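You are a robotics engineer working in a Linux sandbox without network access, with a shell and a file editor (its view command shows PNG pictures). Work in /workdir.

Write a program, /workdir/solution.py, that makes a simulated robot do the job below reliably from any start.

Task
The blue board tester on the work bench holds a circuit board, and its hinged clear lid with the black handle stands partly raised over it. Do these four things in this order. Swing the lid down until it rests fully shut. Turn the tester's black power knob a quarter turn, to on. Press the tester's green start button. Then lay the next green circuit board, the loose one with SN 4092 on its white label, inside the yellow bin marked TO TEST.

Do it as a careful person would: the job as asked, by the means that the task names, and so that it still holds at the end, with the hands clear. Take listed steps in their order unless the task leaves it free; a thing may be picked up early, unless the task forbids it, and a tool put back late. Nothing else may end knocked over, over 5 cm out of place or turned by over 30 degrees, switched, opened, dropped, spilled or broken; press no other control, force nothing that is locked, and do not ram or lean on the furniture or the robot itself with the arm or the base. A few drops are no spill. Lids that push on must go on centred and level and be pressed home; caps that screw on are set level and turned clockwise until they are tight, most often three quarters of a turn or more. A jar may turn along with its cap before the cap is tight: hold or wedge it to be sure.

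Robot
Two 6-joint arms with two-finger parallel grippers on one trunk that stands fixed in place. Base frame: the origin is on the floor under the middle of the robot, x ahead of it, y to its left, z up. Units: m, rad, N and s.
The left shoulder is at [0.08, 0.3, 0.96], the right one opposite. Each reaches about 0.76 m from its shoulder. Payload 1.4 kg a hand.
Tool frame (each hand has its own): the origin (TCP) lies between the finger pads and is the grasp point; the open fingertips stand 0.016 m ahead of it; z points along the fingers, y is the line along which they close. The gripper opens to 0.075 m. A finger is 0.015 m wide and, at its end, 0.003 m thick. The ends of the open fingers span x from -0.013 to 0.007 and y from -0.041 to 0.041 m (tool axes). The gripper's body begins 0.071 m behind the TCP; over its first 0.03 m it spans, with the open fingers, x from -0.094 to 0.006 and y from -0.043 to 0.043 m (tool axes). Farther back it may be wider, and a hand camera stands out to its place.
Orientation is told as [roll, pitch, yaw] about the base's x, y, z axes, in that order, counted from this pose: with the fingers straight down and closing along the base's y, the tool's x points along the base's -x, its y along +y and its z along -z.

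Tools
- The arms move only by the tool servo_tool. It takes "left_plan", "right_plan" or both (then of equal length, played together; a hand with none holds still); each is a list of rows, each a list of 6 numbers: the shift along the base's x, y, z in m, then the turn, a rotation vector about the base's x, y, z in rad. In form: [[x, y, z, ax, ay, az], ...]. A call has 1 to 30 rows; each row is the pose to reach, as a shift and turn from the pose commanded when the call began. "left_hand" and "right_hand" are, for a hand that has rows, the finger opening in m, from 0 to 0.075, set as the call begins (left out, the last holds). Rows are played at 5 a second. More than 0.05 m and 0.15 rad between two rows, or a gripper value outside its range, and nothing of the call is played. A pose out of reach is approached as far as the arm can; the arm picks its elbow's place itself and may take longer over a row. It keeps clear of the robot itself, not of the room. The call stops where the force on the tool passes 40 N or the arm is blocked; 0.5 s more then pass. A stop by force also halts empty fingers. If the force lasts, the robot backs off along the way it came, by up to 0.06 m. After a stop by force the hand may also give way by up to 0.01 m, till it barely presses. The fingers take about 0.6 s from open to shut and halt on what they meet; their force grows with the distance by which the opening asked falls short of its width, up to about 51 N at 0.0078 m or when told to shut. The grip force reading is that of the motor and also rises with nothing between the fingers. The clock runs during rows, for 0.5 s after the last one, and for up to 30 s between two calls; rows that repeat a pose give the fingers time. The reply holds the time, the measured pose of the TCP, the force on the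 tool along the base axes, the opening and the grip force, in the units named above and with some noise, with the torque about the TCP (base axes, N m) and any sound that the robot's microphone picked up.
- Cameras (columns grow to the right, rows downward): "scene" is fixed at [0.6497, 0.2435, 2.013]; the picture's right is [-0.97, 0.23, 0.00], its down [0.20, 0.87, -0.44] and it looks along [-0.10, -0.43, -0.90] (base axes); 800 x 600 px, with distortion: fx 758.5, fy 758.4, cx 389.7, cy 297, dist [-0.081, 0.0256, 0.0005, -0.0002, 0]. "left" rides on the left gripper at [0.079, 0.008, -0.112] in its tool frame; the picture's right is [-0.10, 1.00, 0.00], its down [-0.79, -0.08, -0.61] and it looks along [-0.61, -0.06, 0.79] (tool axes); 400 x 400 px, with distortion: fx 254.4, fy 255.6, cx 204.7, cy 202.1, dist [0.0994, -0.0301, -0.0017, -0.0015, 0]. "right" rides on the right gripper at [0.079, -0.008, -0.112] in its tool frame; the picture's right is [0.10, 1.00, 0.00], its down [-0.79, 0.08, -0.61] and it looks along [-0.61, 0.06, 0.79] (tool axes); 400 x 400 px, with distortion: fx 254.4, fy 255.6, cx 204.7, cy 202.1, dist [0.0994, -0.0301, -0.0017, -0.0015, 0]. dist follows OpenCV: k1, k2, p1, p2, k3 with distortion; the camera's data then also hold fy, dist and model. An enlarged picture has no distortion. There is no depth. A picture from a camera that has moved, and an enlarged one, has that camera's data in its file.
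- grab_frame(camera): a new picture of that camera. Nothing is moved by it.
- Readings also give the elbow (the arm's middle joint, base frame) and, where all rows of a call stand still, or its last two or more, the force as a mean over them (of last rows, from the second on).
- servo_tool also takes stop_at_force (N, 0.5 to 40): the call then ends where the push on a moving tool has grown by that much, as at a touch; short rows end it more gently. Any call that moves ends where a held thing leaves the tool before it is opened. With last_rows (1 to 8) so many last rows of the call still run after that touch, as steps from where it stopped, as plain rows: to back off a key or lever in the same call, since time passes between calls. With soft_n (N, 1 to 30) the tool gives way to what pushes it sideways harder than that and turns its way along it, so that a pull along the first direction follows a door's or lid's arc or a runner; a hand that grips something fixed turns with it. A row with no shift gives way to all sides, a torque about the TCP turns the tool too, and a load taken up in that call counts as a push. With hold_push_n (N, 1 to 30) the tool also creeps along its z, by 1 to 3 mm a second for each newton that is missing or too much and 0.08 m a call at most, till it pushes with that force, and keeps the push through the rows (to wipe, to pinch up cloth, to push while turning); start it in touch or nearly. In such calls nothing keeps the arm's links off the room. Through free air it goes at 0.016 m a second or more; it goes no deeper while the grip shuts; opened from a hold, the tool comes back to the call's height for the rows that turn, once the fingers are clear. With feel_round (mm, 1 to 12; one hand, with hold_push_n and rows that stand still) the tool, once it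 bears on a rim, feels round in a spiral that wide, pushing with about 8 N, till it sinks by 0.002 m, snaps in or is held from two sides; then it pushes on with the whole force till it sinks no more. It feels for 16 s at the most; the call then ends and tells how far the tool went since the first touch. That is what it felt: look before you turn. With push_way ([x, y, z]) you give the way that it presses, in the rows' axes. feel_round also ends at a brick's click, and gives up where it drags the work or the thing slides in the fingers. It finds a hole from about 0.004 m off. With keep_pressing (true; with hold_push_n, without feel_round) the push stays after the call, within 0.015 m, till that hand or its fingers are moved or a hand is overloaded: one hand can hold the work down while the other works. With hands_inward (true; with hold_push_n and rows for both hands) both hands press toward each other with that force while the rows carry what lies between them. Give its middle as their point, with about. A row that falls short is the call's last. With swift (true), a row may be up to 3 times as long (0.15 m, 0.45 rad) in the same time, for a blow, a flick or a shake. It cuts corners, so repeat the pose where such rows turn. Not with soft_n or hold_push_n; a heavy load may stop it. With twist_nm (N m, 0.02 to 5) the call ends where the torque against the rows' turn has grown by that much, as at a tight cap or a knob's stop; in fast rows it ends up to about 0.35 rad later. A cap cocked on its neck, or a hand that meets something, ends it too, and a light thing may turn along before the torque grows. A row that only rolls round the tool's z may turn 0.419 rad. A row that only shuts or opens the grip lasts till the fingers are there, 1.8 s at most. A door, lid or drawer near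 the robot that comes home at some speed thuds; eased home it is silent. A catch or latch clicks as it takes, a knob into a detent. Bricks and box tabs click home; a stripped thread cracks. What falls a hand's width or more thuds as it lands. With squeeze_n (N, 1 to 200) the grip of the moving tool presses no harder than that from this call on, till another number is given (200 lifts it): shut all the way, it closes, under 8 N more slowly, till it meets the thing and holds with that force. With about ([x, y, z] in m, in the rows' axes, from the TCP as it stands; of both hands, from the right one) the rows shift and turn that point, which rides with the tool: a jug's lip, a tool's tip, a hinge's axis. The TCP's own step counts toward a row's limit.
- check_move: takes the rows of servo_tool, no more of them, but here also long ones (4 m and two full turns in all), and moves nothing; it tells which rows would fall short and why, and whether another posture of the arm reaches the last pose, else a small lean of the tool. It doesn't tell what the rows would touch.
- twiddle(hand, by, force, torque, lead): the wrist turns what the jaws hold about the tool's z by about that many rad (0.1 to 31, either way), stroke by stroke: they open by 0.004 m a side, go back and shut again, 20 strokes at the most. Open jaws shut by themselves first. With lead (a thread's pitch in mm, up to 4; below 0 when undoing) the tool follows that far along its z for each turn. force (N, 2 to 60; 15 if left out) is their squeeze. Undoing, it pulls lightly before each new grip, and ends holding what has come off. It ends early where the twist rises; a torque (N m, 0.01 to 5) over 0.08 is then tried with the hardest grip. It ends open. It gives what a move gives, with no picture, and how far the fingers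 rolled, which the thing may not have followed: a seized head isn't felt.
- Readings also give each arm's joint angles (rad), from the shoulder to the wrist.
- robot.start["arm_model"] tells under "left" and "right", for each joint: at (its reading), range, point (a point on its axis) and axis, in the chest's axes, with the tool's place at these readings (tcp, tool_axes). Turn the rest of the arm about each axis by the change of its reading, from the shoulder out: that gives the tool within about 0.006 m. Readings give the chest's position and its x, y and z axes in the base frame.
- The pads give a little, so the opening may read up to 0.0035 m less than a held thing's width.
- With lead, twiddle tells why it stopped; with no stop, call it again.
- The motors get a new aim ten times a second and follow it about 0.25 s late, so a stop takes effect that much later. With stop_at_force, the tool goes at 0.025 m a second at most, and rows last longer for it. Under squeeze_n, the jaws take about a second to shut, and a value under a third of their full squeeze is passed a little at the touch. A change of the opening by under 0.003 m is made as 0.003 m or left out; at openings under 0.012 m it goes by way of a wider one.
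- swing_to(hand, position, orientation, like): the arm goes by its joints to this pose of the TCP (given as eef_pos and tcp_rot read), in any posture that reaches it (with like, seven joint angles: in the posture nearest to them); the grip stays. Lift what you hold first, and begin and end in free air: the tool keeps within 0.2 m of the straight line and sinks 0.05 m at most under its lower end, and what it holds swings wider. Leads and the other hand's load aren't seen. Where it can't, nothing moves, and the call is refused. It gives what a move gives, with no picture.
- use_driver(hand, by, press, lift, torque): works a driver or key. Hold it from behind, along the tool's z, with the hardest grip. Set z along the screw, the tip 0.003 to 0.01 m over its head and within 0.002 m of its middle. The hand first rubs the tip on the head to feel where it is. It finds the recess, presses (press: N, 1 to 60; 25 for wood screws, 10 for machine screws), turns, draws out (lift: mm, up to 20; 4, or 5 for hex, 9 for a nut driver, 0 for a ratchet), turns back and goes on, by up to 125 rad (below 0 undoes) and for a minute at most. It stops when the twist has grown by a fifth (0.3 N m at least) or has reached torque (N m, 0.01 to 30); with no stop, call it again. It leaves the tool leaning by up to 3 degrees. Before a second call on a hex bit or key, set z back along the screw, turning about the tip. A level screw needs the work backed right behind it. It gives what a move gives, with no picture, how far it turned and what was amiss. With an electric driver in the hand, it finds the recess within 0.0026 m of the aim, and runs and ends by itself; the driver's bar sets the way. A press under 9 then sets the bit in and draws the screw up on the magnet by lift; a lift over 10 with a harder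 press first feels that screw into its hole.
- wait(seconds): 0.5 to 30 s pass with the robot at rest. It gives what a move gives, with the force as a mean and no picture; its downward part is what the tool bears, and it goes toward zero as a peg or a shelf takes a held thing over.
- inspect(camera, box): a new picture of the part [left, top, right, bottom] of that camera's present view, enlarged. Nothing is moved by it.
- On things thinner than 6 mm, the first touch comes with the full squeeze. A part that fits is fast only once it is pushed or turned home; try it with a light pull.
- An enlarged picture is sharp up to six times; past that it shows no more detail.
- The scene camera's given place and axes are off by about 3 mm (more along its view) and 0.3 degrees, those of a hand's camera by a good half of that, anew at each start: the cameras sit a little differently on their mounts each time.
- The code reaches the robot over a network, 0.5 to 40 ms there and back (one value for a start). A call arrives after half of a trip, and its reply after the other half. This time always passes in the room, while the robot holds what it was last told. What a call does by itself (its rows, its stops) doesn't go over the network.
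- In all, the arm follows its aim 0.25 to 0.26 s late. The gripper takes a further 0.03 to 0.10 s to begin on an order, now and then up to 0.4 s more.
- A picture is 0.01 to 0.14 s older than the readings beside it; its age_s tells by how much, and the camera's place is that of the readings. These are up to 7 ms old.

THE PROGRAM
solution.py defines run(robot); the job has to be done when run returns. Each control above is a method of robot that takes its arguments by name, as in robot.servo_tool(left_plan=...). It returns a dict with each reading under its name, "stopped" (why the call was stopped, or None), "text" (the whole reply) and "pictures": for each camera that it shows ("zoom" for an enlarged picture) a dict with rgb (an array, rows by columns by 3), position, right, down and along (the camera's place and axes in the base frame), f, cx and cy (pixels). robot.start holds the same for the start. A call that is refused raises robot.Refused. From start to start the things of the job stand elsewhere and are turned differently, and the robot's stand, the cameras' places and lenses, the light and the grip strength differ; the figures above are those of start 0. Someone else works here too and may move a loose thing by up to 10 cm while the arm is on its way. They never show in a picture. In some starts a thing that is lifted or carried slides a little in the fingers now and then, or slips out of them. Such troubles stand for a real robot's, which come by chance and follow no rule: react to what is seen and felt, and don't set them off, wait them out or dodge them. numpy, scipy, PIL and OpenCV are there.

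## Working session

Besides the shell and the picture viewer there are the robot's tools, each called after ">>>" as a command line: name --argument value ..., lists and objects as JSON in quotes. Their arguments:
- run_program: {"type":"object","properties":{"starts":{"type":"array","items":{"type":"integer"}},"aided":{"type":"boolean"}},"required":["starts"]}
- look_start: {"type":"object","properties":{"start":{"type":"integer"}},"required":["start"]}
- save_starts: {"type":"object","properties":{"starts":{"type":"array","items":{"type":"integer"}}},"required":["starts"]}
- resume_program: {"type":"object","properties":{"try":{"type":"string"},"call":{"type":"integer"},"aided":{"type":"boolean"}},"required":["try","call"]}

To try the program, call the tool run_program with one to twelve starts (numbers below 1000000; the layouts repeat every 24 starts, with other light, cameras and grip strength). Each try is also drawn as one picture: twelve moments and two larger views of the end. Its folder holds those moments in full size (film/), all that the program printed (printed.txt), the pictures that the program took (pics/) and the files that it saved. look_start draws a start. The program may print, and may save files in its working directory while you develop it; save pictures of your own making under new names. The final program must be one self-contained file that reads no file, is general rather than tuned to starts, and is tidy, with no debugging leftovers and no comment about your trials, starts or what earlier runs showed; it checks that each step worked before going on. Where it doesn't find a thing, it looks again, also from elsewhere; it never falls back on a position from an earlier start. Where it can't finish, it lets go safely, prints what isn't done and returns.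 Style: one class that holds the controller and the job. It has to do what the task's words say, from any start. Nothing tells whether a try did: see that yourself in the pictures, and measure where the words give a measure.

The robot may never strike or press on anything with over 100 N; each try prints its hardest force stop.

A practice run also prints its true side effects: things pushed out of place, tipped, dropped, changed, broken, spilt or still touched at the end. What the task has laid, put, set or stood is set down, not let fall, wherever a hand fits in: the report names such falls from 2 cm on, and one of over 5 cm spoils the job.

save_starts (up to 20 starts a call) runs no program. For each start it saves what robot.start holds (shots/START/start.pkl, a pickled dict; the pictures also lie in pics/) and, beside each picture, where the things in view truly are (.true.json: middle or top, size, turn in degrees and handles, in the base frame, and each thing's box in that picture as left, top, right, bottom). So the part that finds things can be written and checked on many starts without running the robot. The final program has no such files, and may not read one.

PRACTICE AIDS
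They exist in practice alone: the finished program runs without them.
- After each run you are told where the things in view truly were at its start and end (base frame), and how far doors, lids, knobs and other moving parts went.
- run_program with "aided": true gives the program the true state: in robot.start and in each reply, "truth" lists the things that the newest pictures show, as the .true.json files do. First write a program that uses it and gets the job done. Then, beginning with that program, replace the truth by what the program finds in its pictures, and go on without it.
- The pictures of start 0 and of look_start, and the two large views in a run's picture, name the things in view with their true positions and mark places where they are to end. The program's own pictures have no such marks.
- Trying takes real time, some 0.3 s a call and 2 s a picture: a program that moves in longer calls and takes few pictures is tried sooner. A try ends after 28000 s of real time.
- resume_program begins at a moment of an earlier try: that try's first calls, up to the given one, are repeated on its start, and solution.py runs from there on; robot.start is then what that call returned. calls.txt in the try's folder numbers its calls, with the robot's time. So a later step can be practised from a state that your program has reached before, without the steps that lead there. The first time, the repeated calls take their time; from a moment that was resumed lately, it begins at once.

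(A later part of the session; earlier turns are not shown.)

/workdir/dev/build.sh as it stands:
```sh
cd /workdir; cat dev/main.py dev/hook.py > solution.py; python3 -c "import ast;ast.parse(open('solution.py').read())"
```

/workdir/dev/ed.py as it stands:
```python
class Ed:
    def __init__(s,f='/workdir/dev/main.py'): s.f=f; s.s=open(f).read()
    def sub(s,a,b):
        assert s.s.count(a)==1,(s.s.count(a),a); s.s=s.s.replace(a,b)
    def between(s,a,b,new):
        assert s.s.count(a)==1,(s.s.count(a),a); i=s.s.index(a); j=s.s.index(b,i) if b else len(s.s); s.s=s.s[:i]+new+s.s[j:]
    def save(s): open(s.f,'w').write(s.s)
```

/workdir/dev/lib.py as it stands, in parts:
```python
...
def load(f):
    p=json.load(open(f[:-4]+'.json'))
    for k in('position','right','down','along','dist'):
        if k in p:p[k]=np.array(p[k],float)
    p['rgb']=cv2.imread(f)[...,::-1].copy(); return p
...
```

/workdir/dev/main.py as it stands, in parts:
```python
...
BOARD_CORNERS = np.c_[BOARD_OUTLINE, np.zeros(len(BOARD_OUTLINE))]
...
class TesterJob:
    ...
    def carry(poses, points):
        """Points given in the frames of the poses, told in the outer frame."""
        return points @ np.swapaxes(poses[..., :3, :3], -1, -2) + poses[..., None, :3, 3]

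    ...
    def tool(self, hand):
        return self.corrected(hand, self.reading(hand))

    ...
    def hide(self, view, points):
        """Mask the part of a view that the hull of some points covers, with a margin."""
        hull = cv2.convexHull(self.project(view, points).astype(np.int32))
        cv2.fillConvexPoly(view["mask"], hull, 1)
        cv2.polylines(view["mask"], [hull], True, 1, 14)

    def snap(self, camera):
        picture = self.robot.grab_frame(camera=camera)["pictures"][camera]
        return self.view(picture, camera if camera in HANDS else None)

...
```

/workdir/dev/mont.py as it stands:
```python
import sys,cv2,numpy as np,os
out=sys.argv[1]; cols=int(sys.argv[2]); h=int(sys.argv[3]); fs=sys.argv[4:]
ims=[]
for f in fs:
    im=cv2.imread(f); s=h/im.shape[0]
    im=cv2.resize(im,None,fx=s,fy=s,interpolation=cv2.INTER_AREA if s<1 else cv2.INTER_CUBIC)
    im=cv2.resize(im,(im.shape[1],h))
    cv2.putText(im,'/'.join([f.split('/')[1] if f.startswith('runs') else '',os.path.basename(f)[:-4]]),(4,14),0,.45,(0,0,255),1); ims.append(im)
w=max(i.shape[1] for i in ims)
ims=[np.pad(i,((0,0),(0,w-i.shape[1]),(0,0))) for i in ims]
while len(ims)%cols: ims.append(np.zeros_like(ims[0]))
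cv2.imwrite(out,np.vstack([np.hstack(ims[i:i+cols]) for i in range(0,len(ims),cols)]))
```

```bash
cd /workdir/dev; python3 - <<'E'
from ed import Ed
e=Ed()
e.sub('import map_coordinates, maximum_filter','import grey_closing, map_coordinates, maximum_filter')
e.sub('''        self.display = light < 0.7 * np.nanpercentile(light, 80)''','''        self.display = light < 0.9 * grey_closing(light.reshape(20, 70), 9).ravel()''')
e.sub('take down which parts of the display are dark.','take down where the display shows dark strokes.')
e.sub('''self.knob_angle > 83 and self.display.mean() > 0.03''','''self.knob_angle > 83 and (self.clicked or self.display.mean() > 0.05)''')
e.sub('''        view, tool = self.snap(hand), self.tool(hand)
        if self.load[hand] is not None:
            self.hide(view, self.carry(tool @ self.load[hand], BOARD_CORNERS))
''','''        view, tcp = self.snap(hand), self.tool(hand)[:3, 3]
        if self.load[hand] is not None:
            self.hide(view, self.carry(self.tool(hand) @ self.load[hand], BOARD_CORNERS))
''')
e.sub('guess, tool[:3, 3], doubt) for guess','guess, tcp, doubt) for guess')
e.save()
E
awk 'length>100' main.py; bash build.sh; cd ..; for s in 11209 12322 2203 6647 8864 10 2 4 6; do echo == $s; awk '/FIT .* bin None/{n++} n>=2' runs/023_start$s/log.txt | grep -E "ERROR False|bin (left|right)|put_down|let_go|grip/close_in" | cut -c1-200; done
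```

```text
== 11209
 132.1 r grip/close_in n 6 p [443.8 111.1 897.1] err [ 1.0 -3.5 -1.5] r0.6 F [-2 -2  2] gap 16.2    (-0.0, 89.9, -0.0, [0.474, 0.089, 0.887], 18.0, 0)
 139.2 r transit/put_down n 19 p [ 419.0 -215.3  983.6] err [-4.4 -1.4 -7.5] r1.8 F [1 1 0] gap 16.2    (-0.0, 89.9, -0.0, [0.457, -0.207, 0.975], 67.0, 16)
 139.2   FIT 27 bin right seen 0.34 m 1.00 d [ 1.3 -3.9 -9.1] [-0.7 -0.5 -0.2] at [ 446.2 -216.6  869.9] 157.6
 141.5 r transit/put_down n 7 p [ 422.4 -214.1  978.7] err [-3.2 -1.1 -5.9] r1.2 F [-3  0  0] gap 16.2    (-0.0, 89.9, -0.0, [0.461, -0.21, 0.962], 68.0, 15)
 146.3 r line/put_down n 14 p [ 433.5 -211.9  911.5] err [ 7.9  1.1 11.9] r2.4 F [1 0 6] gap 16.2    (-0.0, 89.9, -0.0, [0.474, -0.207, 0.897], 67.0, 13)
 148.7 r grip/let_go n 6 p [ 434.1 -211.2  912.0] err [ 8.5  1.8 12.4] r2.7 F [1 0 2] gap 32.1    (-0.0, 89.9, -0.0, [0.474, -0.208, 0.891], 67.0, 0)
== 12322
 126.5   ERROR False [ 0.1  7.1 14.6] [ 0.4  0.6 -0.6]
 156.9 l grip/close_in n 6 p [398.5 234.1 905.6] err [ 0.5  1.1 -1.3] r0.1 F [ 1 -1  2] gap 16.0    (0.0, 89.5, -0.0, [0.403, 0.191, 0.887], -23.0, 0)
 163.8 l transit/put_down n 18 p [467.3 -68.9 989.4] err [-0.9 -0.3  1.2] r0.3 F [-5  4 -2] gap 16.0    (0.0, 89.5, -0.0, [0.437, -0.096, 0.967], -82.0, 1)
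 163.8   FIT 33 bin left seen 0.38 m 0.90 d [2.2 2.0 4.0] [1.6 0.6 0.6] at [452.2 -69.8 890.2] 7.7
 166.2 l transit/put_down n 7 p [465.2 -70.6 993.9] err [ 1.0 -0.2 -3.5] r0.4 F [ 6 -4  2] gap 16.0    (0.0, 89.5, -0.0, [0.44, -0.096, 0.968], -81.0, 11)
 169.5 l line/put_down n 14 p [464.1 -76.9 921.7] err [-0.1 -6.5  9.3] r1.9 F [1 0 4] gap 16.1    (0.0, 89.5, -0.0, [0.438, -0.102, 0.899], -82.0, 10)
 171.4 l grip/let_go n 6 p [461.7 -74.5 912.0] err [-2.5 -4.1 -0.4] r0.9 F [-3  3  1] gap 32.1    (0.0, 89.5, -0.0, [0.438, -0.102, 0.891], -81.0, 0)
== 2203
 130.3   ERROR False [-0.0  2.5  2.2] [ 2.0  1.4 -1.7]
 158.3 r grip/close_in n 6 p [ 385.7 -303.9  902.3] err [ 0.8  1.5 -1.5] r0.4 F [-1  0  0] gap 16.2    (-0.0, 90.0, -0.0, [0.399, -0.274, 0.887], 144.0, 0)
 166.2 r transit/put_down n 23 p [ 406.0 -490.1  987.6] err [0.3 1.1 1.8] r0.4 F [-4  2 -3] gap 16.2    (-0.0, 90.0, -0.0, [0.442, -0.504, 0.971], 61.0, 3)
 166.2   FIT 33 bin right seen 0.32 m 0.94 d [-8.1  4.1  0.7] [-0.3  1.3 -0.4] at [ 413.2 -491.2  883.4] 150.7
 168.3 r transit/put_down n 6 p [ 409.5 -479.3  978.1] err [-2.8  2.7 -2.7] r1.1 F [ 5 -2  1] gap 16.2    (-0.0, 90.0, -0.0, [0.437, -0.49, 0.961], 60.0, 0)
 173.2 r line/put_down n 14 p [ 413.5 -483.5  906.9] err [ 1.2 -1.5 11.1] r0.5 F [ 4 -2  9] gap 16.2    (-0.0, 90.0, -0.0, [0.441, -0.493, 0.892], 60.0, 1)
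 175.1 r grip/let_go n 6 p [ 414.7 -484.2  903.2] err [ 2.4 -2.2  7.4] r0.8 F [ 2 -1  6] gap 32.2    (-0.0, 90.0, -0.0, [0.442, -0.493, 0.891], 60.0, 0)
== 6647
 137.8 l grip/close_in n 6 p [506.8 -16.7 905.0] err [-0.7 -1.3 -0.1] r0.4 F [-4  2  0] gap 16.2    (-0.0, 90.0, -0.0, [0.54, -0.004, 0.887], 119.0, 0)
 143.9 l transit/put_down n 13 p [ 400.3 -195.2  987.7] err [-1.5  1.2 -0.9] r0.3 F [-2  4 -1] gap 16.2    (-0.0, 90.0, -0.0, [0.425, -0.175, 0.968], 138.0, 1)
 143.9   FIT 27 bin left seen 0.29 m 1.00 d [1.4 1.0 1.0] [ 0.3 -0.5 -0.1] at [ 412.0 -177.8  886.4] -132.0
 146.5 l transit/put_down n 8 p [ 387.0 -199.3  990.6] err [-0.4  2.3 -6.2] r1.0 F [ 3 -5  2] gap 16.2    (-0.0, 90.0, -0.0, [0.414, -0.184, 0.966], 127.0, 9)
 152.8 l line/put_down n 13 p [ 389.2 -205.4  919.6] err [ 1.8 -3.8  7.8] r1.5 F [ 0 -1  1] gap 16.2    (-0.0, 90.0, -0.0, [0.419, -0.19, 0.897], 127.0, 8)
 154.7 l grip/let_go n 6 p [ 389.0 -205.4  919.4] err [ 1.6 -3.8  7.6] r1.5 F [ 0 -1  1] gap 32.1    (-0.0, 90.0, -0.0, [0.418, -0.19, 0.891], 128.0, 0)
== 8864
 131.6 r grip/close_in n 6 p [507.6 125.1 901.1] err [-1.3  0.8  0.8] r0.1 F [3 3 1] gap 34.1    (0.0, 90.0, -0.0, [0.483, 0.101, 0.887], -73.0, 0)
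 138.6 r transit/put_down n 19 p [ 506.5 -110.5  983.6] err [-0.1 -0.7 -2.6] r0.4 F [-1  1  1] gap 34.1    (0.0, 90.0, -0.0, [0.504, -0.137, 0.974], -16.0, 3)
 138.6   FIT 27 bin right seen 0.32 m 1.00 d [ 3.9 -5.6 -7.9] [-3.5 -0.2  0.3] at [ 499.1 -146.7  874.2] -15.2
 140.7 r transit/put_down n 6 p [ 505.6 -107.6  979.0] err [-1.1 -0.4 -1.3] r0.3 F [-8 -1 -3] gap 34.1    (0.0, 90.0, -0.0, [0.508, -0.143, 0.963], -16.0, 0)
 143.8 r line/put_down n 13 p [ 510.1 -102.9  906.1] err [ 3.4  4.3 10.8] r1.8 F [2 0 7] gap 34.1    (0.0, 90.0, -0.0, [0.513, -0.138, 0.891], -16.0, 1)
 145.9 r grip/let_go n 6 p [ 509.7 -103.0  906.9] err [ 3.0  4.2 11.6] r1.8 F [1 0 1] gap 49.0    (0.0, 90.0, -0.0, [0.513, -0.137, 0.891], -16.0, 0)
== 10
 130.2   ERROR False [-4.0 14.5  4.9] [ 0.0  0.8 -0.4]
 160.5 l grip/close_in n 6 p [377.8 355.8 897.4] err [-1.0 -0.4 -0.6] r0.3 F [-1  0  1] gap 16.0    (0.0, 90.0, -0.0, [0.384, 0.308, 0.887], -23.0, 0)
 168.4 l transit/put_down n 23 p [479.3 -55.7 996.2] err [0.8 3.1 2.3] r0.5 F [-2  2  0] gap 16.0    (0.0, 90.0, -0.0, [0.456, -0.089, 0.976], -82.0, 11)
 168.4   FIT 33 bin left seen 0.36 m 0.90 d [1.0 3.1 2.2] [-0.2 -0.1 -0.2] at [451.4 -65.0 879.6] -173.1
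 170.9 l transit/put_down n 7 p [465.4 -62.3 975.6] err [-0.9  0.4  0.4] r0.5 F [0 0 0] gap 16.0    (0.0, 90.0, -0.0, [0.438, -0.094, 0.963], -83.0, 1)
 174.1 l line/put_down n 13 p [467.9 -65.4 902.9] err [ 1.6 -2.7 12.7] r1.5 F [ 6 -5  5] gap 16.0    (0.0, 90.0, -0.0, [0.44, -0.097, 0.892], -82.0, 2)
 176.4 l grip/let_go n 6 p [467.6 -65.7 903.0] err [ 1.3 -3.0 12.8] r1.6 F [0 0 1] gap 31.9    (0.0, 90.0, -0.0, [0.44, -0.097, 0.891], -82.0, 0)
== 2
 147.5 r grip/close_in n 6 p [498.1 109.6 906.5] err [ 0.5 -0.3  1.9] r0.3 F [-2 -2  1] gap 16.1    (0.0, 90.0, -0.0, [0.466, 0.133, 0.887], -139.0, 0)
 154.9 r transit/put_down n 20 p [ 484.0 -142.4 1002.6] err [-0.8 -0.6 -0.3] r0.5 F [-1  1  1] gap 16.1    (0.0, 90.0, -0.0, [0.454, -0.157, 0.975], -77.0, 13)
 154.9   FIT 27 bin right seen 0.30 m 1.00 d [-10.1  -3.2   1.9] [-0.6  1.7  1.1] at [ 444.1 -156.9  887.7] -164.9
 157.0 r transit/put_down n 5 p [ 483.0 -141.0  997.8] err [-1.0 -0.5 -0.0] r0.5 F [ 4  0 -1] gap 16.1    (0.0, 90.0, -0.0, [0.443, -0.16, 0.972], -76.0, 11)
 160.3 r line/put_down n 14 p [ 485.8 -140.0  922.6] err [1.8 0.5 9.8] r0.8 F [-1  0  4] gap 16.1    (0.0, 90.0, -0.0, [0.445, -0.158, 0.899], -77.0, 10)
 162.3 r grip/let_go n 6 p [ 486.0 -140.2  919.6] err [2.0 0.3 6.8] r0.9 F [-1  0  3] gap 32.1    (0.0, 90.0, -0.0, [0.445, -0.158, 0.891], -76.0, 0)
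== 4
 136.7 l grip/close_in n 6 p [435.9 248.8 902.6] err [-0.1  0.7 -2.3] r0.1 F [1 0 2] gap 16.4    (0.0, 89.9, -0.0, [0.472, 0.261, 0.887], 67.0, 0)
 143.4 l transit/put_down n 16 p [ 480.2   -1.7 1000.2] err [-0.6  2.4  2.7] r0.5 F [-6  6 -3] gap 16.4    (0.0, 89.9, -0.0, [0.502, -0.02, 0.98], 21.0, 13)
 143.4   FIT 27 bin left seen 0.39 m 0.95 d [-0.7  2.2  2.4] [-0.1 -0.9 -1.7] at [497.6 -18.6 887.9] 120.1
 145.4 l transit/put_down n 5 p [486.1  -5.9 988.1] err [ 3.2 -0.9 -4.7] r0.7 F [ 2  0 -1] gap 16.4    (0.0, 89.9, -0.0, [0.507, -0.022, 0.969], 20.0, 12)
 151.5 l line/put_down n 13 p [488.0  -8.1 913.7] err [ 5.0 -3.0  5.8] r2.4 F [ 2 -2  1] gap 16.1    (0.0, 89.9, -0.0, [0.508, -0.025, 0.896], 20.0, 10)
 153.4 l grip/let_go n 6 p [484.4  -5.8 911.1] err [ 1.4 -0.7  3.2] r1.3 F [-1  1  0] gap 32.2    (0.0, 89.9, -0.0, [0.508, -0.026, 0.891], 20.0, 0)
== 6
 131.6 l grip/close_in n 6 p [463.5 263.6 896.3] err [-0.6  0.5 -1.8] r0.2 F [-2  2  0] gap 16.3    (0.0, 90.0, -0.0, [0.447, 0.288, 0.887], -160.0, 0)
 138.2 l transit/put_down n 16 p [399.4  66.7 981.2] err [ 2.4 -2.8  1.2] r0.6 F [-4  2 -3] gap 16.3    (0.0, 90.0, -0.0, [0.412, 0.103, 0.971], 154.0, 3)
 138.2   FIT 27 bin left seen 0.36 m 1.00 d [ -2.3 -10.8   1.8] [-2.5 -0.2  0.1] at [399.3  69.1 878.3] 65.4
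 140.3 l transit/put_down n 6 p [398.7  68.5 974.8] err [ 0.7 -1.1 -0.1] r0.4 F [-2  3 -1] gap 16.3    (0.0, 90.0, -0.0, [0.408, 0.094, 0.965], 154.0, 2)
 143.4 l line/put_down n 13 p [401.5  66.7 901.0] err [ 3.5 -2.9 11.1] r1.4 F [-2  0  6] gap 16.3    (0.0, 90.0, -0.0, [0.41, 0.092, 0.891], 154.0, 0)
 145.4 l grip/let_go n 6 p [402.3  65.5 900.2] err [ 4.3 -4.1 10.3] r1.8 F [ 0 -1  5] gap 32.3    (0.0, 90.0, -0.0, [0.413, 0.094, 0.891], 154.0, 0)
```

>>> run_program --starts '[5532,20017,31234,42451,53668,64885,76102,87319,98536,109753,120970,132187]'

```text
start 5532: the program ran to its end; ended at 168 s after 95 calls; force stops 0; side effects: none; picture: runs/024_start5532/film.png
truly, at the start (base frame, m): tester lid middle [0.812, 0.15, 1.056], turned to 35.0 degrees (shut 0.0, open 100.0); tester power switch middle [0.647, 0.06, 0.966], turned to 0.0 degrees (shut 0.0, open 90.0); green start button middle [0.645, 0.24, 0.961], slid to -0.0 (shut 0.0, open 0.004); circuit board middle [0.372, -0.02, 0.887], turned -87.0 degrees; test bin top [0.525, -0.06, 0.884], turned 91.0 degrees; to test bin middle [0.525, -0.06, 0.91], turned 91.0 degrees; circuit board middle [0.668, -0.198, 0.918], turned 179.0 degrees
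truly, at the end (base frame, m): tester lid middle [0.793, 0.15, 0.998], turned to 0.0 degrees (shut 0.0, open 100.0); tester power switch middle [0.647, 0.06, 0.966], turned to 90.0 degrees (shut 0.0, open 90.0); green start button middle [0.645, 0.24, 0.961], slid to -0.0 (shut 0.0, open 0.004); circuit board middle [0.534, -0.06, 0.891], turned 167.0 degrees; test bin top [0.525, -0.06, 0.884], turned 91.0 degrees; white near button middle [0.394, -0.73, 0.904], slid to -0.0 (shut 0.0, open 0.004); drive switch middle [0.495, -0.735, 0.909], turned to 0.0 degrees (shut 0.0, open 90.0)
truly, parts that move: tester lid turns from 0 (shut) to 100 (open) degrees: 35 at the start, -0 to 35 on the way, 0 at the end; tester power switch turns from 0 (shut) to 90 (open) degrees: 0 at the start, 0 to 90 on the way, 90 at the end; green start button slides from 0 (shut) to 4 (open) mm: -0 at the start, -0 to 4 on the way, -0 at the end; yellow read button slides from 0 (shut) to 4 (open) mm: -0 at the start, -0 to -0 on the way, -0 at the end; white near button slides from 0 (shut) to 4 (open) mm: -0 at the start, -0 to -0 on the way, -0 at the end; drive switch turns from 0 (shut) to 90 (open) degrees: 0 at the start, 0 to 0 on the way, 0 at the end
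sim 167 s real 254 s

start 20017: the program ran to its end; ended at 169 s after 97 calls; force stops 0; side effects: none; picture: runs/024_start20017/film.png
truly, at the start (base frame, m): tester lid middle [0.812, 0.15, 1.056], turned to 35.0 degrees (shut 0.0, open 100.0); tester power switch middle [0.647, 0.06, 0.966], turned to 0.0 degrees (shut 0.0, open 90.0); green start button middle [0.645, 0.24, 0.961], slid to -0.0 (shut 0.0, open 0.004); circuit board middle [0.473, 0.091, 0.887], turned 18.0 degrees; test bin top [0.446, -0.207, 0.884], turned -22.0 degrees; to test bin middle [0.446, -0.207, 0.91], turned -22.0 degrees; circuit board middle [0.668, -0.31, 0.918], turned 180.0 degrees; circuit board middle [0.668, -0.198, 0.918], turned 179.0 degrees
truly, at the end (base frame, m): tester lid middle [0.793, 0.15, 0.998], turned to -0.0 degrees (shut 0.0, open 100.0); tester power switch middle [0.647, 0.06, 0.966], turned to 89.4 degrees (shut 0.0, open 90.0); green start button middle [0.645, 0.24, 0.961], slid to -0.0 (shut 0.0, open 0.004); circuit board middle [0.474, -0.205, 0.891], turned 65.0 degrees; test bin top [0.446, -0.207, 0.884], turned -22.0 degrees; white near button middle [0.394, -0.73, 0.904], slid to -0.0 (shut 0.0, open 0.004); to test bin middle [0.446, -0.207, 0.91], turned -22.0 degrees; drive switch middle [0.495, -0.735, 0.909], turned to 0.0 degrees (shut 0.0, open 90.0); clamp switch middle [0.495, -0.81, 0.909], turned to 0.0 degrees (shut 0.0, open 90.0)
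truly, parts that move: tester lid turns from 0 (shut) to 100 (open) degrees: 35 at the start, -0 to 35 on the way, -0 at the end; tester power switch turns from 0 (shut) to 90 (open) degrees: 0 at the start, 0 to 89.4 on the way, 89.4 at the end; green start button slides from 0 (shut) to 4 (open) mm: -0 at the start, -0 to 4 on the way, -0 at the end; yellow read button slides from 0 (shut) to 4 (open) mm: -0 at the start, -0 to -0 on the way, -0 at the end; white near button slides from 0 (shut) to 4 (open) mm: -0 at the start, -0 to -0 on the way, -0 at the end; drive switch turns from 0 (shut) to 90 (open) degrees: 0 at the start, 0 to 0 on the way, 0 at the end; clamp switch turns from 0 (shut) to 90 (open) degrees: 0 at the start, 0 to 0 on the way, 0 at the end
sim 168 s real 239 s

start 31234: the program ran to its end; ended at 165 s after 95 calls; force stops 0; side effects: none; picture: runs/024_start31234/film.png
truly, at the start (base frame, m): tester lid middle [0.812, 0.15, 1.056], turned to 35.0 degrees (shut 0.0, open 100.0); tester power switch middle [0.647, 0.06, 0.966], turned to 0.0 degrees (shut 0.0, open 90.0); green start button middle [0.645, 0.24, 0.961], slid to -0.0 (shut 0.0, open 0.004); circuit board middle [0.379, 0.255, 0.887], turned -24.0 degrees; test bin top [0.455, -0.076, 0.884], turned -173.0 degrees; to test bin middle [0.455, -0.076, 0.91], turned -173.0 degrees; circuit board middle [0.668, -0.198, 0.918], turned 179.0 degrees; circuit board middle [0.668, -0.31, 0.918], turned 180.0 degrees
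truly, at the end (base frame, m): tester lid middle [0.793, 0.15, 0.998], turned to 0.0 degrees (shut 0.0, open 100.0); tester power switch middle [0.647, 0.06, 0.966], turned to 89.9 degrees (shut 0.0, open 90.0); green start button middle [0.645, 0.24, 0.961], slid to -0.0 (shut 0.0, open 0.004); circuit board middle [0.441, -0.099, 0.891], turned -81.0 degrees; test bin top [0.455, -0.076, 0.884], turned -173.0 degrees; white near button middle [0.394, -0.73, 0.904], slid to -0.0 (shut 0.0, open 0.004); black far button middle [0.394, -0.78, 0.904], slid to -0.0 (shut 0.0, open 0.004); drive switch middle [0.495, -0.735, 0.909], turned to 0.0 degrees (shut 0.0, open 90.0); clamp switch middle [0.495, -0.81, 0.909], turned to 0.0 degrees (shut 0.0, open 90.0)
truly, parts that move: tester lid turns from 0 (shut) to 100 (open) degrees: 35 at the start, -0 to 35 on the way, 0 at the end; tester power switch turns from 0 (shut) to 90 (open) degrees: 0 at the start, 0 to 89.9 on the way, 89.9 at the end; green start button slides from 0 (shut) to 4 (open) mm: -0 at the start, -0 to 4 on the way, -0 at the end; yellow read button slides from 0 (shut) to 4 (open) mm: -0 at the start, -0 to -0 on the way, -0 at the end; drive switch turns from 0 (shut) to 90 (open) degrees: 0 at the start, 0 to 0 on the way, 0 at the end; white near button slides from 0 (shut) to 4 (open) mm: -0 at the start, -0 to -0 on the way, -0 at the end; black far button slides from 0 (shut) to 4 (open) mm: -0 at the start, -0 to -0 on the way, -0 at the end; clamp switch turns from 0 (shut) to 90 (open) degrees: 0 at the start, 0 to 0 on the way, 0 at the end
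sim 164 s real 251 s

start 42451: the program ran to its end; ended at 163 s after 92 calls; force stops 0; side effects: none; picture: runs/024_start42451/film.png
truly, at the start (base frame, m): tester lid middle [0.812, -0.1, 1.056], turned to 35.0 degrees (shut 0.0, open 100.0); tester power switch middle [0.647, -0.19, 0.966], turned to 0.0 degrees (shut 0.0, open 90.0); green start button middle [0.645, -0.01, 0.961], slid to -0.0 (shut 0.0, open 0.004); circuit board middle [0.374, -0.186, 0.887], turned 136.0 degrees; test bin top [0.423, -0.493, 0.884], turned 151.0 degrees; to test bin middle [0.423, -0.493, 0.91], turned 151.0 degrees; passed bin middle [0.68, 0.4, 0.91], turned -180.0 degrees; circuit board middle [0.668, -0.448, 0.918], turned 179.0 degrees; yellow read button middle [0.745, 0.272, 0.914], slid to -0.0 (shut 0.0, open 0.004)
truly, at the end (base frame, m): tester lid middle [0.793, -0.1, 0.998], turned to -0.0 degrees (shut 0.0, open 100.0); tester power switch middle [0.647, -0.19, 0.966], turned to 90.0 degrees (shut 0.0, open 90.0); green start button middle [0.645, -0.01, 0.961], slid to -0.0 (shut 0.0, open 0.004); circuit board middle [0.421, -0.492, 0.891], turned -120.0 degrees; test bin top [0.423, -0.493, 0.884], turned 151.0 degrees; to test bin middle [0.423, -0.493, 0.91], turned 151.0 degrees
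truly, parts that move: tester lid turns from 0 (shut) to 100 (open) degrees: 35 at the start, -0 to 35 on the way, -0 at the end; tester power switch turns from 0 (shut) to 90 (open) degrees: 0 at the start, 0 to 90 on the way, 90 at the end; green start button slides from 0 (shut) to 4 (open) mm: -0 at the start, -0 to 4 on the way, -0 at the end; yellow read button slides from 0 (shut) to 4 (open) mm: -0 at the start, -0 to -0 on the way, -0 at the end
sim 162 s real 245 s

start 53668: the program ran to its end; ended at 17 s after 15 calls; force stops 0; side effects: none; picture: runs/024_start53668/film.png
truly, at the start (base frame, m): tester lid middle [0.812, 0.15, 1.056], turned to 35.0 degrees (shut 0.0, open 100.0); tester power switch middle [0.647, 0.06, 0.966], turned to 0.0 degrees (shut 0.0, open 90.0); green start button middle [0.645, 0.24, 0.961], slid to -0.0 (shut 0.0, open 0.004); circuit board middle [0.472, 0.261, 0.887], turned 67.0 degrees; test bin top [0.495, -0.008, 0.884], turned 122.0 degrees; to test bin middle [0.495, -0.008, 0.91], turned 122.0 degrees; circuit board middle [0.668, -0.198, 0.918], turned 179.0 degrees; circuit board middle [0.668, -0.31, 0.918], turned 180.0 degrees
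truly, at the end (base frame, m): tester lid middle [0.812, 0.15, 1.056], turned to 35.0 degrees (shut 0.0, open 100.0); tester power switch middle [0.647, 0.06, 0.966], turned to 0.0 degrees (shut 0.0, open 90.0); green start button middle [0.645, 0.24, 0.961], slid to -0.0 (shut 0.0, open 0.004); circuit board middle [0.472, 0.261, 0.887], turned 67.0 degrees; test bin top [0.495, -0.008, 0.884], turned 122.0 degrees; white near button middle [0.394, -0.73, 0.904], slid to -0.0 (shut 0.0, open 0.004); black far button middle [0.394, -0.78, 0.904], slid to -0.0 (shut 0.0, open 0.004); drive switch middle [0.495, -0.735, 0.909], turned to 0.0 degrees (shut 0.0, open 90.0); clamp switch middle [0.495, -0.81, 0.909], turned to 0.0 degrees (shut 0.0, open 90.0)
truly, parts that move: tester lid turns from 0 (shut) to 100 (open) degrees: 35 at the start, 35 to 35 on the way, 35 at the end; tester power switch turns from 0 (shut) to 90 (open) degrees: 0 at the start, 0 to 0 on the way, 0 at the end; green start button slides from 0 (shut) to 4 (open) mm: -0 at the start, -0 to -0 on the way, -0 at the end; white near button slides from 0 (shut) to 4 (open) mm: -0 at the start, -0 to -0 on the way, -0 at the end; black far button slides from 0 (shut) to 4 (open) mm: -0 at the start, -0 to -0 on the way, -0 at the end; drive switch turns from 0 (shut) to 90 (open) degrees: 0 at the start, 0 to 0 on the way, 0 at the end; clamp switch turns from 0 (shut) to 90 (open) degrees: 0 at the start, 0 to 0 on the way, 0 at the end
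Trouble: the lid is out of reach.
Trouble: the lid is out of reach.
Trouble: the lid is out of reach.
Trouble: the lid is out of reach.
Not done: shut the lid; turn the power knob on; press the start button; lay the board in the bin.
sim 14 s real 38 s

start 64885: the program ran to its end; ended at 162 s after 94 calls; force stops 0; side effects: none; picture: runs/024_start64885/film.png
truly, at the start (base frame, m): tester lid middle [0.812, -0.15, 1.056], turned to 35.0 degrees (shut 0.0, open 100.0); tester power switch middle [0.647, -0.24, 0.966], turned to 0.0 degrees (shut 0.0, open 90.0); green start button middle [0.645, -0.06, 0.961], slid to -0.0 (shut 0.0, open 0.004); circuit board middle [0.452, -0.045, 0.887], turned 63.0 degrees; test bin top [0.459, -0.219, 0.884], turned -26.0 degrees; to test bin middle [0.459, -0.219, 0.91], turned -26.0 degrees; passed bin middle [0.68, 0.35, 0.91], turned -180.0 degrees; circuit board middle [0.668, -0.498, 0.918], turned 179.0 degrees; yellow read button middle [0.745, 0.222, 0.914], slid to -0.0 (shut 0.0, open 0.004)
truly, at the end (base frame, m): tester lid middle [0.793, -0.15, 0.998], turned to 0.0 degrees (shut 0.0, open 100.0); tester power switch middle [0.647, -0.24, 0.966], turned to 90.0 degrees (shut 0.0, open 90.0); green start button middle [0.645, -0.06, 0.961], slid to -0.0 (shut 0.0, open 0.004); circuit board middle [0.476, -0.228, 0.891], turned 63.0 degrees; test bin top [0.459, -0.219, 0.884], turned -26.0 degrees; to test bin middle [0.459, -0.219, 0.91], turned -26.0 degrees
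truly, parts that move: tester lid turns from 0 (shut) to 100 (open) degrees: 35 at the start, -0 to 35 on the way, 0 at the end; tester power switch turns from 0 (shut) to 90 (open) degrees: 0 at the start, 0 to 90 on the way, 90 at the end; green start button slides from 0 (shut) to 4 (open) mm: -0 at the start, -0 to 4 on the way, -0 at the end; yellow read button slides from 0 (shut) to 4 (open) mm: -0 at the start, -0 to -0 on the way, -0 at the end
sim 161 s real 229 s

start 76102: the program ran to its end; ended at 166 s after 98 calls; force stops 0; side effects: none; picture: runs/024_start76102/film.png
truly, at the start (base frame, m): tester lid middle [0.812, -0.25, 1.056], turned to 35.0 degrees (shut 0.0, open 100.0); tester power switch middle [0.647, -0.34, 0.966], turned to 0.0 degrees (shut 0.0, open 90.0); green start button middle [0.645, -0.16, 0.961], slid to -0.0 (shut 0.0, open 0.004); circuit board middle [0.51, 0.019, 0.887], turned 136.0 degrees; test bin top [0.507, -0.23, 0.884], turned -6.0 degrees; to test bin middle [0.507, -0.23, 0.91], turned -6.0 degrees; passed bin middle [0.68, 0.25, 0.91], turned -180.0 degrees; rework bin middle [0.68, 0.385, 0.91], turned -180.0 degrees
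truly, at the end (base frame, m): tester lid middle [0.793, -0.25, 0.998], turned to 0.0 degrees (shut 0.0, open 100.0); tester power switch middle [0.647, -0.34, 0.966], turned to 90.0 degrees (shut 0.0, open 90.0); green start button middle [0.645, -0.16, 0.961], slid to -0.0 (shut 0.0, open 0.004); circuit board middle [0.509, -0.229, 0.891], turned 73.0 degrees; test bin top [0.507, -0.23, 0.884], turned -6.0 degrees; to test bin middle [0.507, -0.23, 0.91], turned -6.0 degrees
truly, parts that move: tester lid turns from 0 (shut) to 100 (open) degrees: 35 at the start, -0 to 35 on the way, 0 at the end; tester power switch turns from 0 (shut) to 90 (open) degrees: 0 at the start, 0 to 90 on the way, 90 at the end; green start button slides from 0 (shut) to 4 (open) mm: -0 at the start, -0 to 4 on the way, -0 at the end; yellow read button slides from 0 (shut) to 4 (open) mm: -0 at the start, -0 to -0 on the way, -0 at the end
sim 166 s real 233 s

start 87319: the program ran to its end; ended at 159 s after 95 calls; force stops 0; side effects: none; picture: runs/024_start87319/film.png
truly, at the start (base frame, m): tester lid middle [0.812, -0.2, 1.056], turned to 35.0 degrees (shut 0.0, open 100.0); tester power switch middle [0.647, -0.29, 0.966], turned to 0.0 degrees (shut 0.0, open 90.0); green start button middle [0.645, -0.11, 0.961], slid to -0.0 (shut 0.0, open 0.004); circuit board middle [0.434, -0.121, 0.887], turned 19.0 degrees; test bin top [0.387, -0.358, 0.884], turned -70.0 degrees; to test bin middle [0.387, -0.358, 0.91], turned -70.0 degrees; passed bin middle [0.68, 0.3, 0.91], turned -180.0 degrees; rework bin middle [0.68, 0.435, 0.91], turned -180.0 degrees
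truly, at the end (base frame, m): tester lid middle [0.793, -0.2, 0.998], turned to 0.0 degrees (shut 0.0, open 100.0); tester power switch middle [0.647, -0.29, 0.966], turned to 90.0 degrees (shut 0.0, open 90.0); green start button middle [0.645, -0.11, 0.961], slid to -0.0 (shut 0.0, open 0.004); circuit board middle [0.395, -0.377, 0.891], turned 19.0 degrees; test bin top [0.387, -0.358, 0.884], turned -71.0 degrees; to test bin middle [0.387, -0.358, 0.91], turned -71.0 degrees
truly, parts that move: tester lid turns from 0 (shut) to 100 (open) degrees: 35 at the start, -0 to 35 on the way, 0 at the end; tester power switch turns from 0 (shut) to 90 (open) degrees: 0 at the start, 0 to 90 on the way, 90 at the end; green start button slides from 0 (shut) to 4 (open) mm: -0 at the start, -0 to 4 on the way, -0 at the end; yellow read button slides from 0 (shut) to 4 (open) mm: -0 at the start, -0 to -0 on the way, -0 at the end
sim 159 s real 243 s

start 98536: the program ran to its end; ended at 158 s after 94 calls; force stops 0; side effects: none; picture: runs/024_start98536/film.png
truly, at the start (base frame, m): tester lid middle [0.812, 0.15, 1.056], turned to 35.0 degrees (shut 0.0, open 100.0); tester power switch middle [0.647, 0.06, 0.966], turned to 0.0 degrees (shut 0.0, open 90.0); green start button middle [0.645, 0.24, 0.961], slid to -0.0 (shut 0.0, open 0.004); circuit board middle [0.538, 0.377, 0.887], turned 64.0 degrees; test bin top [0.456, 0.1, 0.884], turned 112.0 degrees; to test bin middle [0.456, 0.1, 0.91], turned 112.0 degrees; circuit board middle [0.668, -0.198, 0.918], turned 179.0 degrees; circuit board middle [0.668, -0.31, 0.918], turned 180.0 degrees; circuit board middle [0.668, -0.422, 0.918], turned -180.0 degrees
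truly, at the end (base frame, m): tester lid middle [0.793, 0.15, 0.998], turned to 0.0 degrees (shut 0.0, open 100.0); tester power switch middle [0.647, 0.06, 0.966], turned to 89.9 degrees (shut 0.0, open 90.0); green start button middle [0.645, 0.24, 0.961], slid to -0.0 (shut 0.0, open 0.004); circuit board middle [0.467, 0.09, 0.891], turned 22.0 degrees; test bin top [0.456, 0.1, 0.884], turned 112.0 degrees; white near button middle [0.394, -0.73, 0.904], slid to -0.0 (shut 0.0, open 0.004); black far button middle [0.394, -0.78, 0.904], slid to -0.0 (shut 0.0, open 0.004); drive switch middle [0.495, -0.735, 0.909], turned to 0.0 degrees (shut 0.0, open 90.0); clamp switch middle [0.495, -0.81, 0.909], turned to 0.0 degrees (shut 0.0, open 90.0)
truly, parts that move: tester lid turns from 0 (shut) to 100 (open) degrees: 35 at the start, -0 to 35 on the way, 0 at the end; tester power switch turns from 0 (shut) to 90 (open) degrees: 0 at the start, 0 to 89.9 on the way, 89.9 at the end; green start button slides from 0 (shut) to 4 (open) mm: -0 at the start, -0 to 4 on the way, -0 at the end; yellow read button slides from 0 (shut) to 4 (open) mm: -0 at the start, -0 to -0 on the way, -0 at the end; white near button slides from 0 (shut) to 4 (open) mm: -0 at the start, -0 to -0 on the way, -0 at the end; black far button slides from 0 (shut) to 4 (open) mm: -0 at the start, -0 to -0 on the way, -0 at the end; drive switch turns from 0 (shut) to 90 (open) degrees: 0 at the start, 0 to 0 on the way, 0 at the end; clamp switch turns from 0 (shut) to 90 (open) degrees: 0 at the start, 0 to 0 on the way, 0 at the end
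sim 157 s real 235 s

start 109753: the program ran to its end; ended at 163 s after 95 calls; force stops 0; side effects: none; picture: runs/024_start109753/film.png
truly, at the start (base frame, m): tester lid middle [0.812, 0.15, 1.056], turned to 35.0 degrees (shut 0.0, open 100.0); tester power switch middle [0.647, 0.06, 0.966], turned to 0.0 degrees (shut 0.0, open 90.0); green start button middle [0.645, 0.24, 0.961], slid to -0.0 (shut 0.0, open 0.004); circuit board middle [0.473, 0.091, 0.887], turned 18.0 degrees; test bin top [0.446, -0.207, 0.884], turned -22.0 degrees; to test bin middle [0.446, -0.207, 0.91], turned -22.0 degrees; white near button middle [0.394, -0.73, 0.904], slid to -0.0 (shut 0.0, open 0.004); circuit board middle [0.668, -0.422, 0.918], turned -180.0 degrees; circuit board middle [0.668, -0.31, 0.918], turned 180.0 degrees; drive switch middle [0.495, -0.735, 0.909], turned to 0.0 degrees (shut 0.0, open 90.0); circuit board middle [0.668, -0.534, 0.918], turned -180.0 degrees; black far button middle [0.394, -0.78, 0.904], slid to -0.0 (shut 0.0, open 0.004); circuit board middle [0.668, -0.198, 0.918], turned 179.0 degrees
truly, at the end (base frame, m): tester lid middle [0.793, 0.15, 0.998], turned to -0.0 degrees (shut 0.0, open 100.0); tester power switch middle [0.647, 0.06, 0.966], turned to 89.9 degrees (shut 0.0, open 90.0); green start button middle [0.645, 0.24, 0.961], slid to -0.0 (shut 0.0, open 0.004); circuit board middle [0.476, -0.206, 0.891], turned 66.0 degrees; test bin top [0.446, -0.207, 0.884], turned -22.0 degrees; white near button middle [0.394, -0.73, 0.904], slid to -0.0 (shut 0.0, open 0.004); black far button middle [0.394, -0.78, 0.904], slid to -0.0 (shut 0.0, open 0.004); to test bin middle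 [0.446, -0.207, 0.91], turned -22.0 degrees; drive switch middle [0.495, -0.735, 0.909], turned to 0.0 degrees (shut 0.0, open 90.0); clamp switch middle [0.495, -0.81, 0.909], turned to 0.0 degrees (shut 0.0, open 90.0)
truly, parts that move: tester lid turns from 0 (shut) to 100 (open) degrees: 35 at the start, -0 to 35 on the way, -0 at the end; tester power switch turns from 0 (shut) to 90 (open) degrees: 0 at the start, 0 to 89.9 on the way, 89.9 at the end; green start button slides from 0 (shut) to 4 (open) mm: -0 at the start, -0 to 4 on the way, -0 at the end; white near button slides from 0 (shut) to 4 (open) mm: -0 at the start, -0 to -0 on the way, -0 at the end; drive switch turns from 0 (shut) to 90 (open) degrees: 0 at the start, 0 to 0 on the way, 0 at the end; black far button slides from 0 (shut) to 4 (open) mm: -0 at the start, -0 to -0 on the way, -0 at the end; yellow read button slides from 0 (shut) to 4 (open) mm: -0 at the start, -0 to -0 on the way, -0 at the end; clamp switch turns from 0 (shut) to 90 (open) degrees: 0 at the start, 0 to 0 on the way, 0 at the end
sim 162 s real 251 s

start 120970: the program ran to its end; ended at 162 s after 94 calls; force stops 0; side effects: none; picture: runs/024_start120970/film.png
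truly, at the start (base frame, m): tester lid middle [0.812, 0.15, 1.056], turned to 35.0 degrees (shut 0.0, open 100.0); tester power switch middle [0.647, 0.06, 0.966], turned to 0.0 degrees (shut 0.0, open 90.0); green start button middle [0.645, 0.24, 0.961], slid to -0.0 (shut 0.0, open 0.004); circuit board middle [0.379, 0.255, 0.887], turned -24.0 degrees; test bin top [0.455, -0.076, 0.884], turned -173.0 degrees; to test bin middle [0.455, -0.076, 0.91], turned -173.0 degrees; circuit board middle [0.668, -0.198, 0.918], turned 179.0 degrees; circuit board middle [0.668, -0.31, 0.918], turned 180.0 degrees; circuit board middle [0.668, -0.422, 0.918], turned -180.0 degrees
truly, at the end (base frame, m): tester lid middle [0.793, 0.15, 0.998], turned to 0.0 degrees (shut 0.0, open 100.0); tester power switch middle [0.647, 0.06, 0.966], turned to 89.7 degrees (shut 0.0, open 90.0); green start button middle [0.645, 0.24, 0.961], slid to -0.0 (shut 0.0, open 0.004); circuit board middle [0.439, -0.101, 0.891], turned -81.0 degrees; test bin top [0.455, -0.076, 0.884], turned -173.0 degrees; white near button middle [0.394, -0.73, 0.904], slid to -0.0 (shut 0.0, open 0.004); black far button middle [0.394, -0.78, 0.904], slid to -0.0 (shut 0.0, open 0.004); drive switch middle [0.495, -0.735, 0.909], turned to 0.0 degrees (shut 0.0, open 90.0); clamp switch middle [0.495, -0.81, 0.909], turned to 0.0 degrees (shut 0.0, open 90.0)
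truly, parts that move: tester lid turns from 0 (shut) to 100 (open) degrees: 35 at the start, -0 to 35 on the way, 0 at the end; tester power switch turns from 0 (shut) to 90 (open) degrees: 0 at the start, 0 to 89.7 on the way, 89.7 at the end; green start button slides from 0 (shut) to 4 (open) mm: -0 at the start, -0 to 4 on the way, -0 at the end; yellow read button slides from 0 (shut) to 4 (open) mm: -0 at the start, -0 to -0 on the way, -0 at the end; drive switch turns from 0 (shut) to 90 (open) degrees: 0 at the start, 0 to 0 on the way, 0 at the end; white near button slides from 0 (shut) to 4 (open) mm: -0 at the start, -0 to -0 on the way, -0 at the end; black far button slides from 0 (shut) to 4 (open) mm: -0 at the start, -0 to -0 on the way, -0 at the end; clamp switch turns from 0 (shut) to 90 (open) degrees: 0 at the start, 0 to 0 on the way, 0 at the end
sim 161 s real 254 s

start 132187: the program ran to its end; ended at 172 s after 94 calls; force stops 0; side effects: none; picture: runs/024_start132187/film.png
truly, at the start (base frame, m): tester lid middle [0.812, -0.1, 1.056], turned to 35.0 degrees (shut 0.0, open 100.0); tester power switch middle [0.647, -0.19, 0.966], turned to 0.0 degrees (shut 0.0, open 90.0); green start button middle [0.645, -0.01, 0.961], slid to -0.0 (shut 0.0, open 0.004); circuit board middle [0.374, -0.186, 0.887], turned 136.0 degrees; test bin top [0.423, -0.493, 0.884], turned 151.0 degrees; to test bin middle [0.423, -0.493, 0.91], turned 151.0 degrees; passed bin middle [0.68, 0.4, 0.91], turned -180.0 degrees; circuit board middle [0.668, -0.448, 0.918], turned 179.0 degrees; yellow read button middle [0.745, 0.272, 0.914], slid to -0.0 (shut 0.0, open 0.004)
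truly, at the end (base frame, m): tester lid middle [0.793, -0.1, 0.998], turned to 0.0 degrees (shut 0.0, open 100.0); tester power switch middle [0.647, -0.19, 0.966], turned to 89.6 degrees (shut 0.0, open 90.0); green start button middle [0.645, -0.01, 0.961], slid to -0.0 (shut 0.0, open 0.004); circuit board middle [0.422, -0.487, 0.891], turned -120.0 degrees; test bin top [0.423, -0.493, 0.884], turned 151.0 degrees; to test bin middle [0.423, -0.493, 0.91], turned 151.0 degrees
truly, parts that move: tester lid turns from 0 (shut) to 100 (open) degrees: 35 at the start, -0 to 35 on the way, 0 at the end; tester power switch turns from 0 (shut) to 90 (open) degrees: 0 at the start, 0 to 90 on the way, 89.6 at the end; green start button slides from 0 (shut) to 4 (open) mm: -0 at the start, -0 to 4 on the way, -0 at the end; yellow read button slides from 0 (shut) to 4 (open) mm: -0 at the start, -0 to -0 on the way, -0 at the end
sim 171 s real 264 s
```

```bash
cd /workdir; cut -c1-170 runs/024_start53668/log.txt; python3 dev/mont.py dev/m.png 3 600 runs/024_start53668/fit_01_tester.jpg runs/024_start53668/fit_03_lid.jpg runs/023_start5532/fit_03_lid.jpg;  for d in runs/01[6-9]_* runs/02[1-9]_*; do [ -f $d/log.txt ] && echo -n "$(grep -m1 'ANGLE.*lid' $d/log.txt | awk '{print $5"/"$7}') "; done
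```

```text
   2.4 l line/lift n 9 p [299.8 246.6 993.5] err [0.9 0.3 3.5] r0.3 F [ 0  0 -3] gap 75.0    
   4.7 r line/lift n 9 p [ 299.6 -246.1  992.8] err [ 0.4 -0.3  2.8] r0.4 F [ 0 -1 -2] gap 75.0    
   8.4 l transit/park n 16 p [ 214.2  483.3 1018.2] err [-0.1 -0.6 -1.0] r0.4 F [1 3 4] gap 75.0    
  12.9 r transit/park n 16 p [ 215.3 -483.3 1019.0] err [ 1.0  0.6 -0.2] r0.3 F [ 3 -1  2] gap 75.0    
  13.7   FIT 1 tester None seen 1.00 m 0.97 d [ 1.0 -1.2  3.0] [ 0.0  0.0 -0.3] at [762.0 145.0 958.0] -0.4
  13.7   FIT 2 bin None seen 1.00 m 1.00 d [-0.8  0.6 -2.7] [ 0.1 -0.0  0.1] at [496.2 -10.5 880.3] 121.6
  13.7   ANGLE 3 lid 83.5 score 0.69
  13.7   ANGLE 4 lid 83.5 score 0.69
  13.7   ANGLE 5 lid 83.5 score 0.69
  13.7   ANGLE 6 lid 83.5 score 0.69
  13.7   ANGLE 7 lid 83.5 score 0.69
34.5/0.61 35.0/1.18 34.5/0.97 34.5/1.37 35.0/1.28 35.0/1.35 34.5/1.24 34.5/1.28 35.0/0.67 35.0/1.33 35.0/1.30 35.0/1.28 72.5/0.56 34.5/1.46 35.0/1.28 35.0/1.03 34.5/0.93 34.5/1.40 34.5/1.03 34.5/1.18 34.5/1.53 35.0/1.39 34.5/1.05 34.5/1.45 35.0/1.28 35.0/1.14 34.5/1.32 34.5/1.40 34.5/1.02 35.0/0.94 35.0/1.20 35.0/1.01 35.0/0.81 34.5/0.81 35.0/0.92 34.5/1.25 35.0/1.08 35.0/1.25 35.0/0.92 34.5/1.36 34.5/0.98 35.0/0.65 35.0/1.15 35.0/1.23 34.5/0.39 35.0/1.28 35.0/1.15 35.0/1.23 34.5/1.40 35.0/1.20 34.5/1.18 34.5/0.38 35.0/1.19 35.0/1.35 34.5/1.30 35.0/1.35 35.0/1.42 35.0/1.34 34.5/0.72 35.0/0.87 35.0/1.38 83.5/0.69 34.5/0.38 35.0/1.06 35.0/1.37 35.0/1.08 34.5/1.26 
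```

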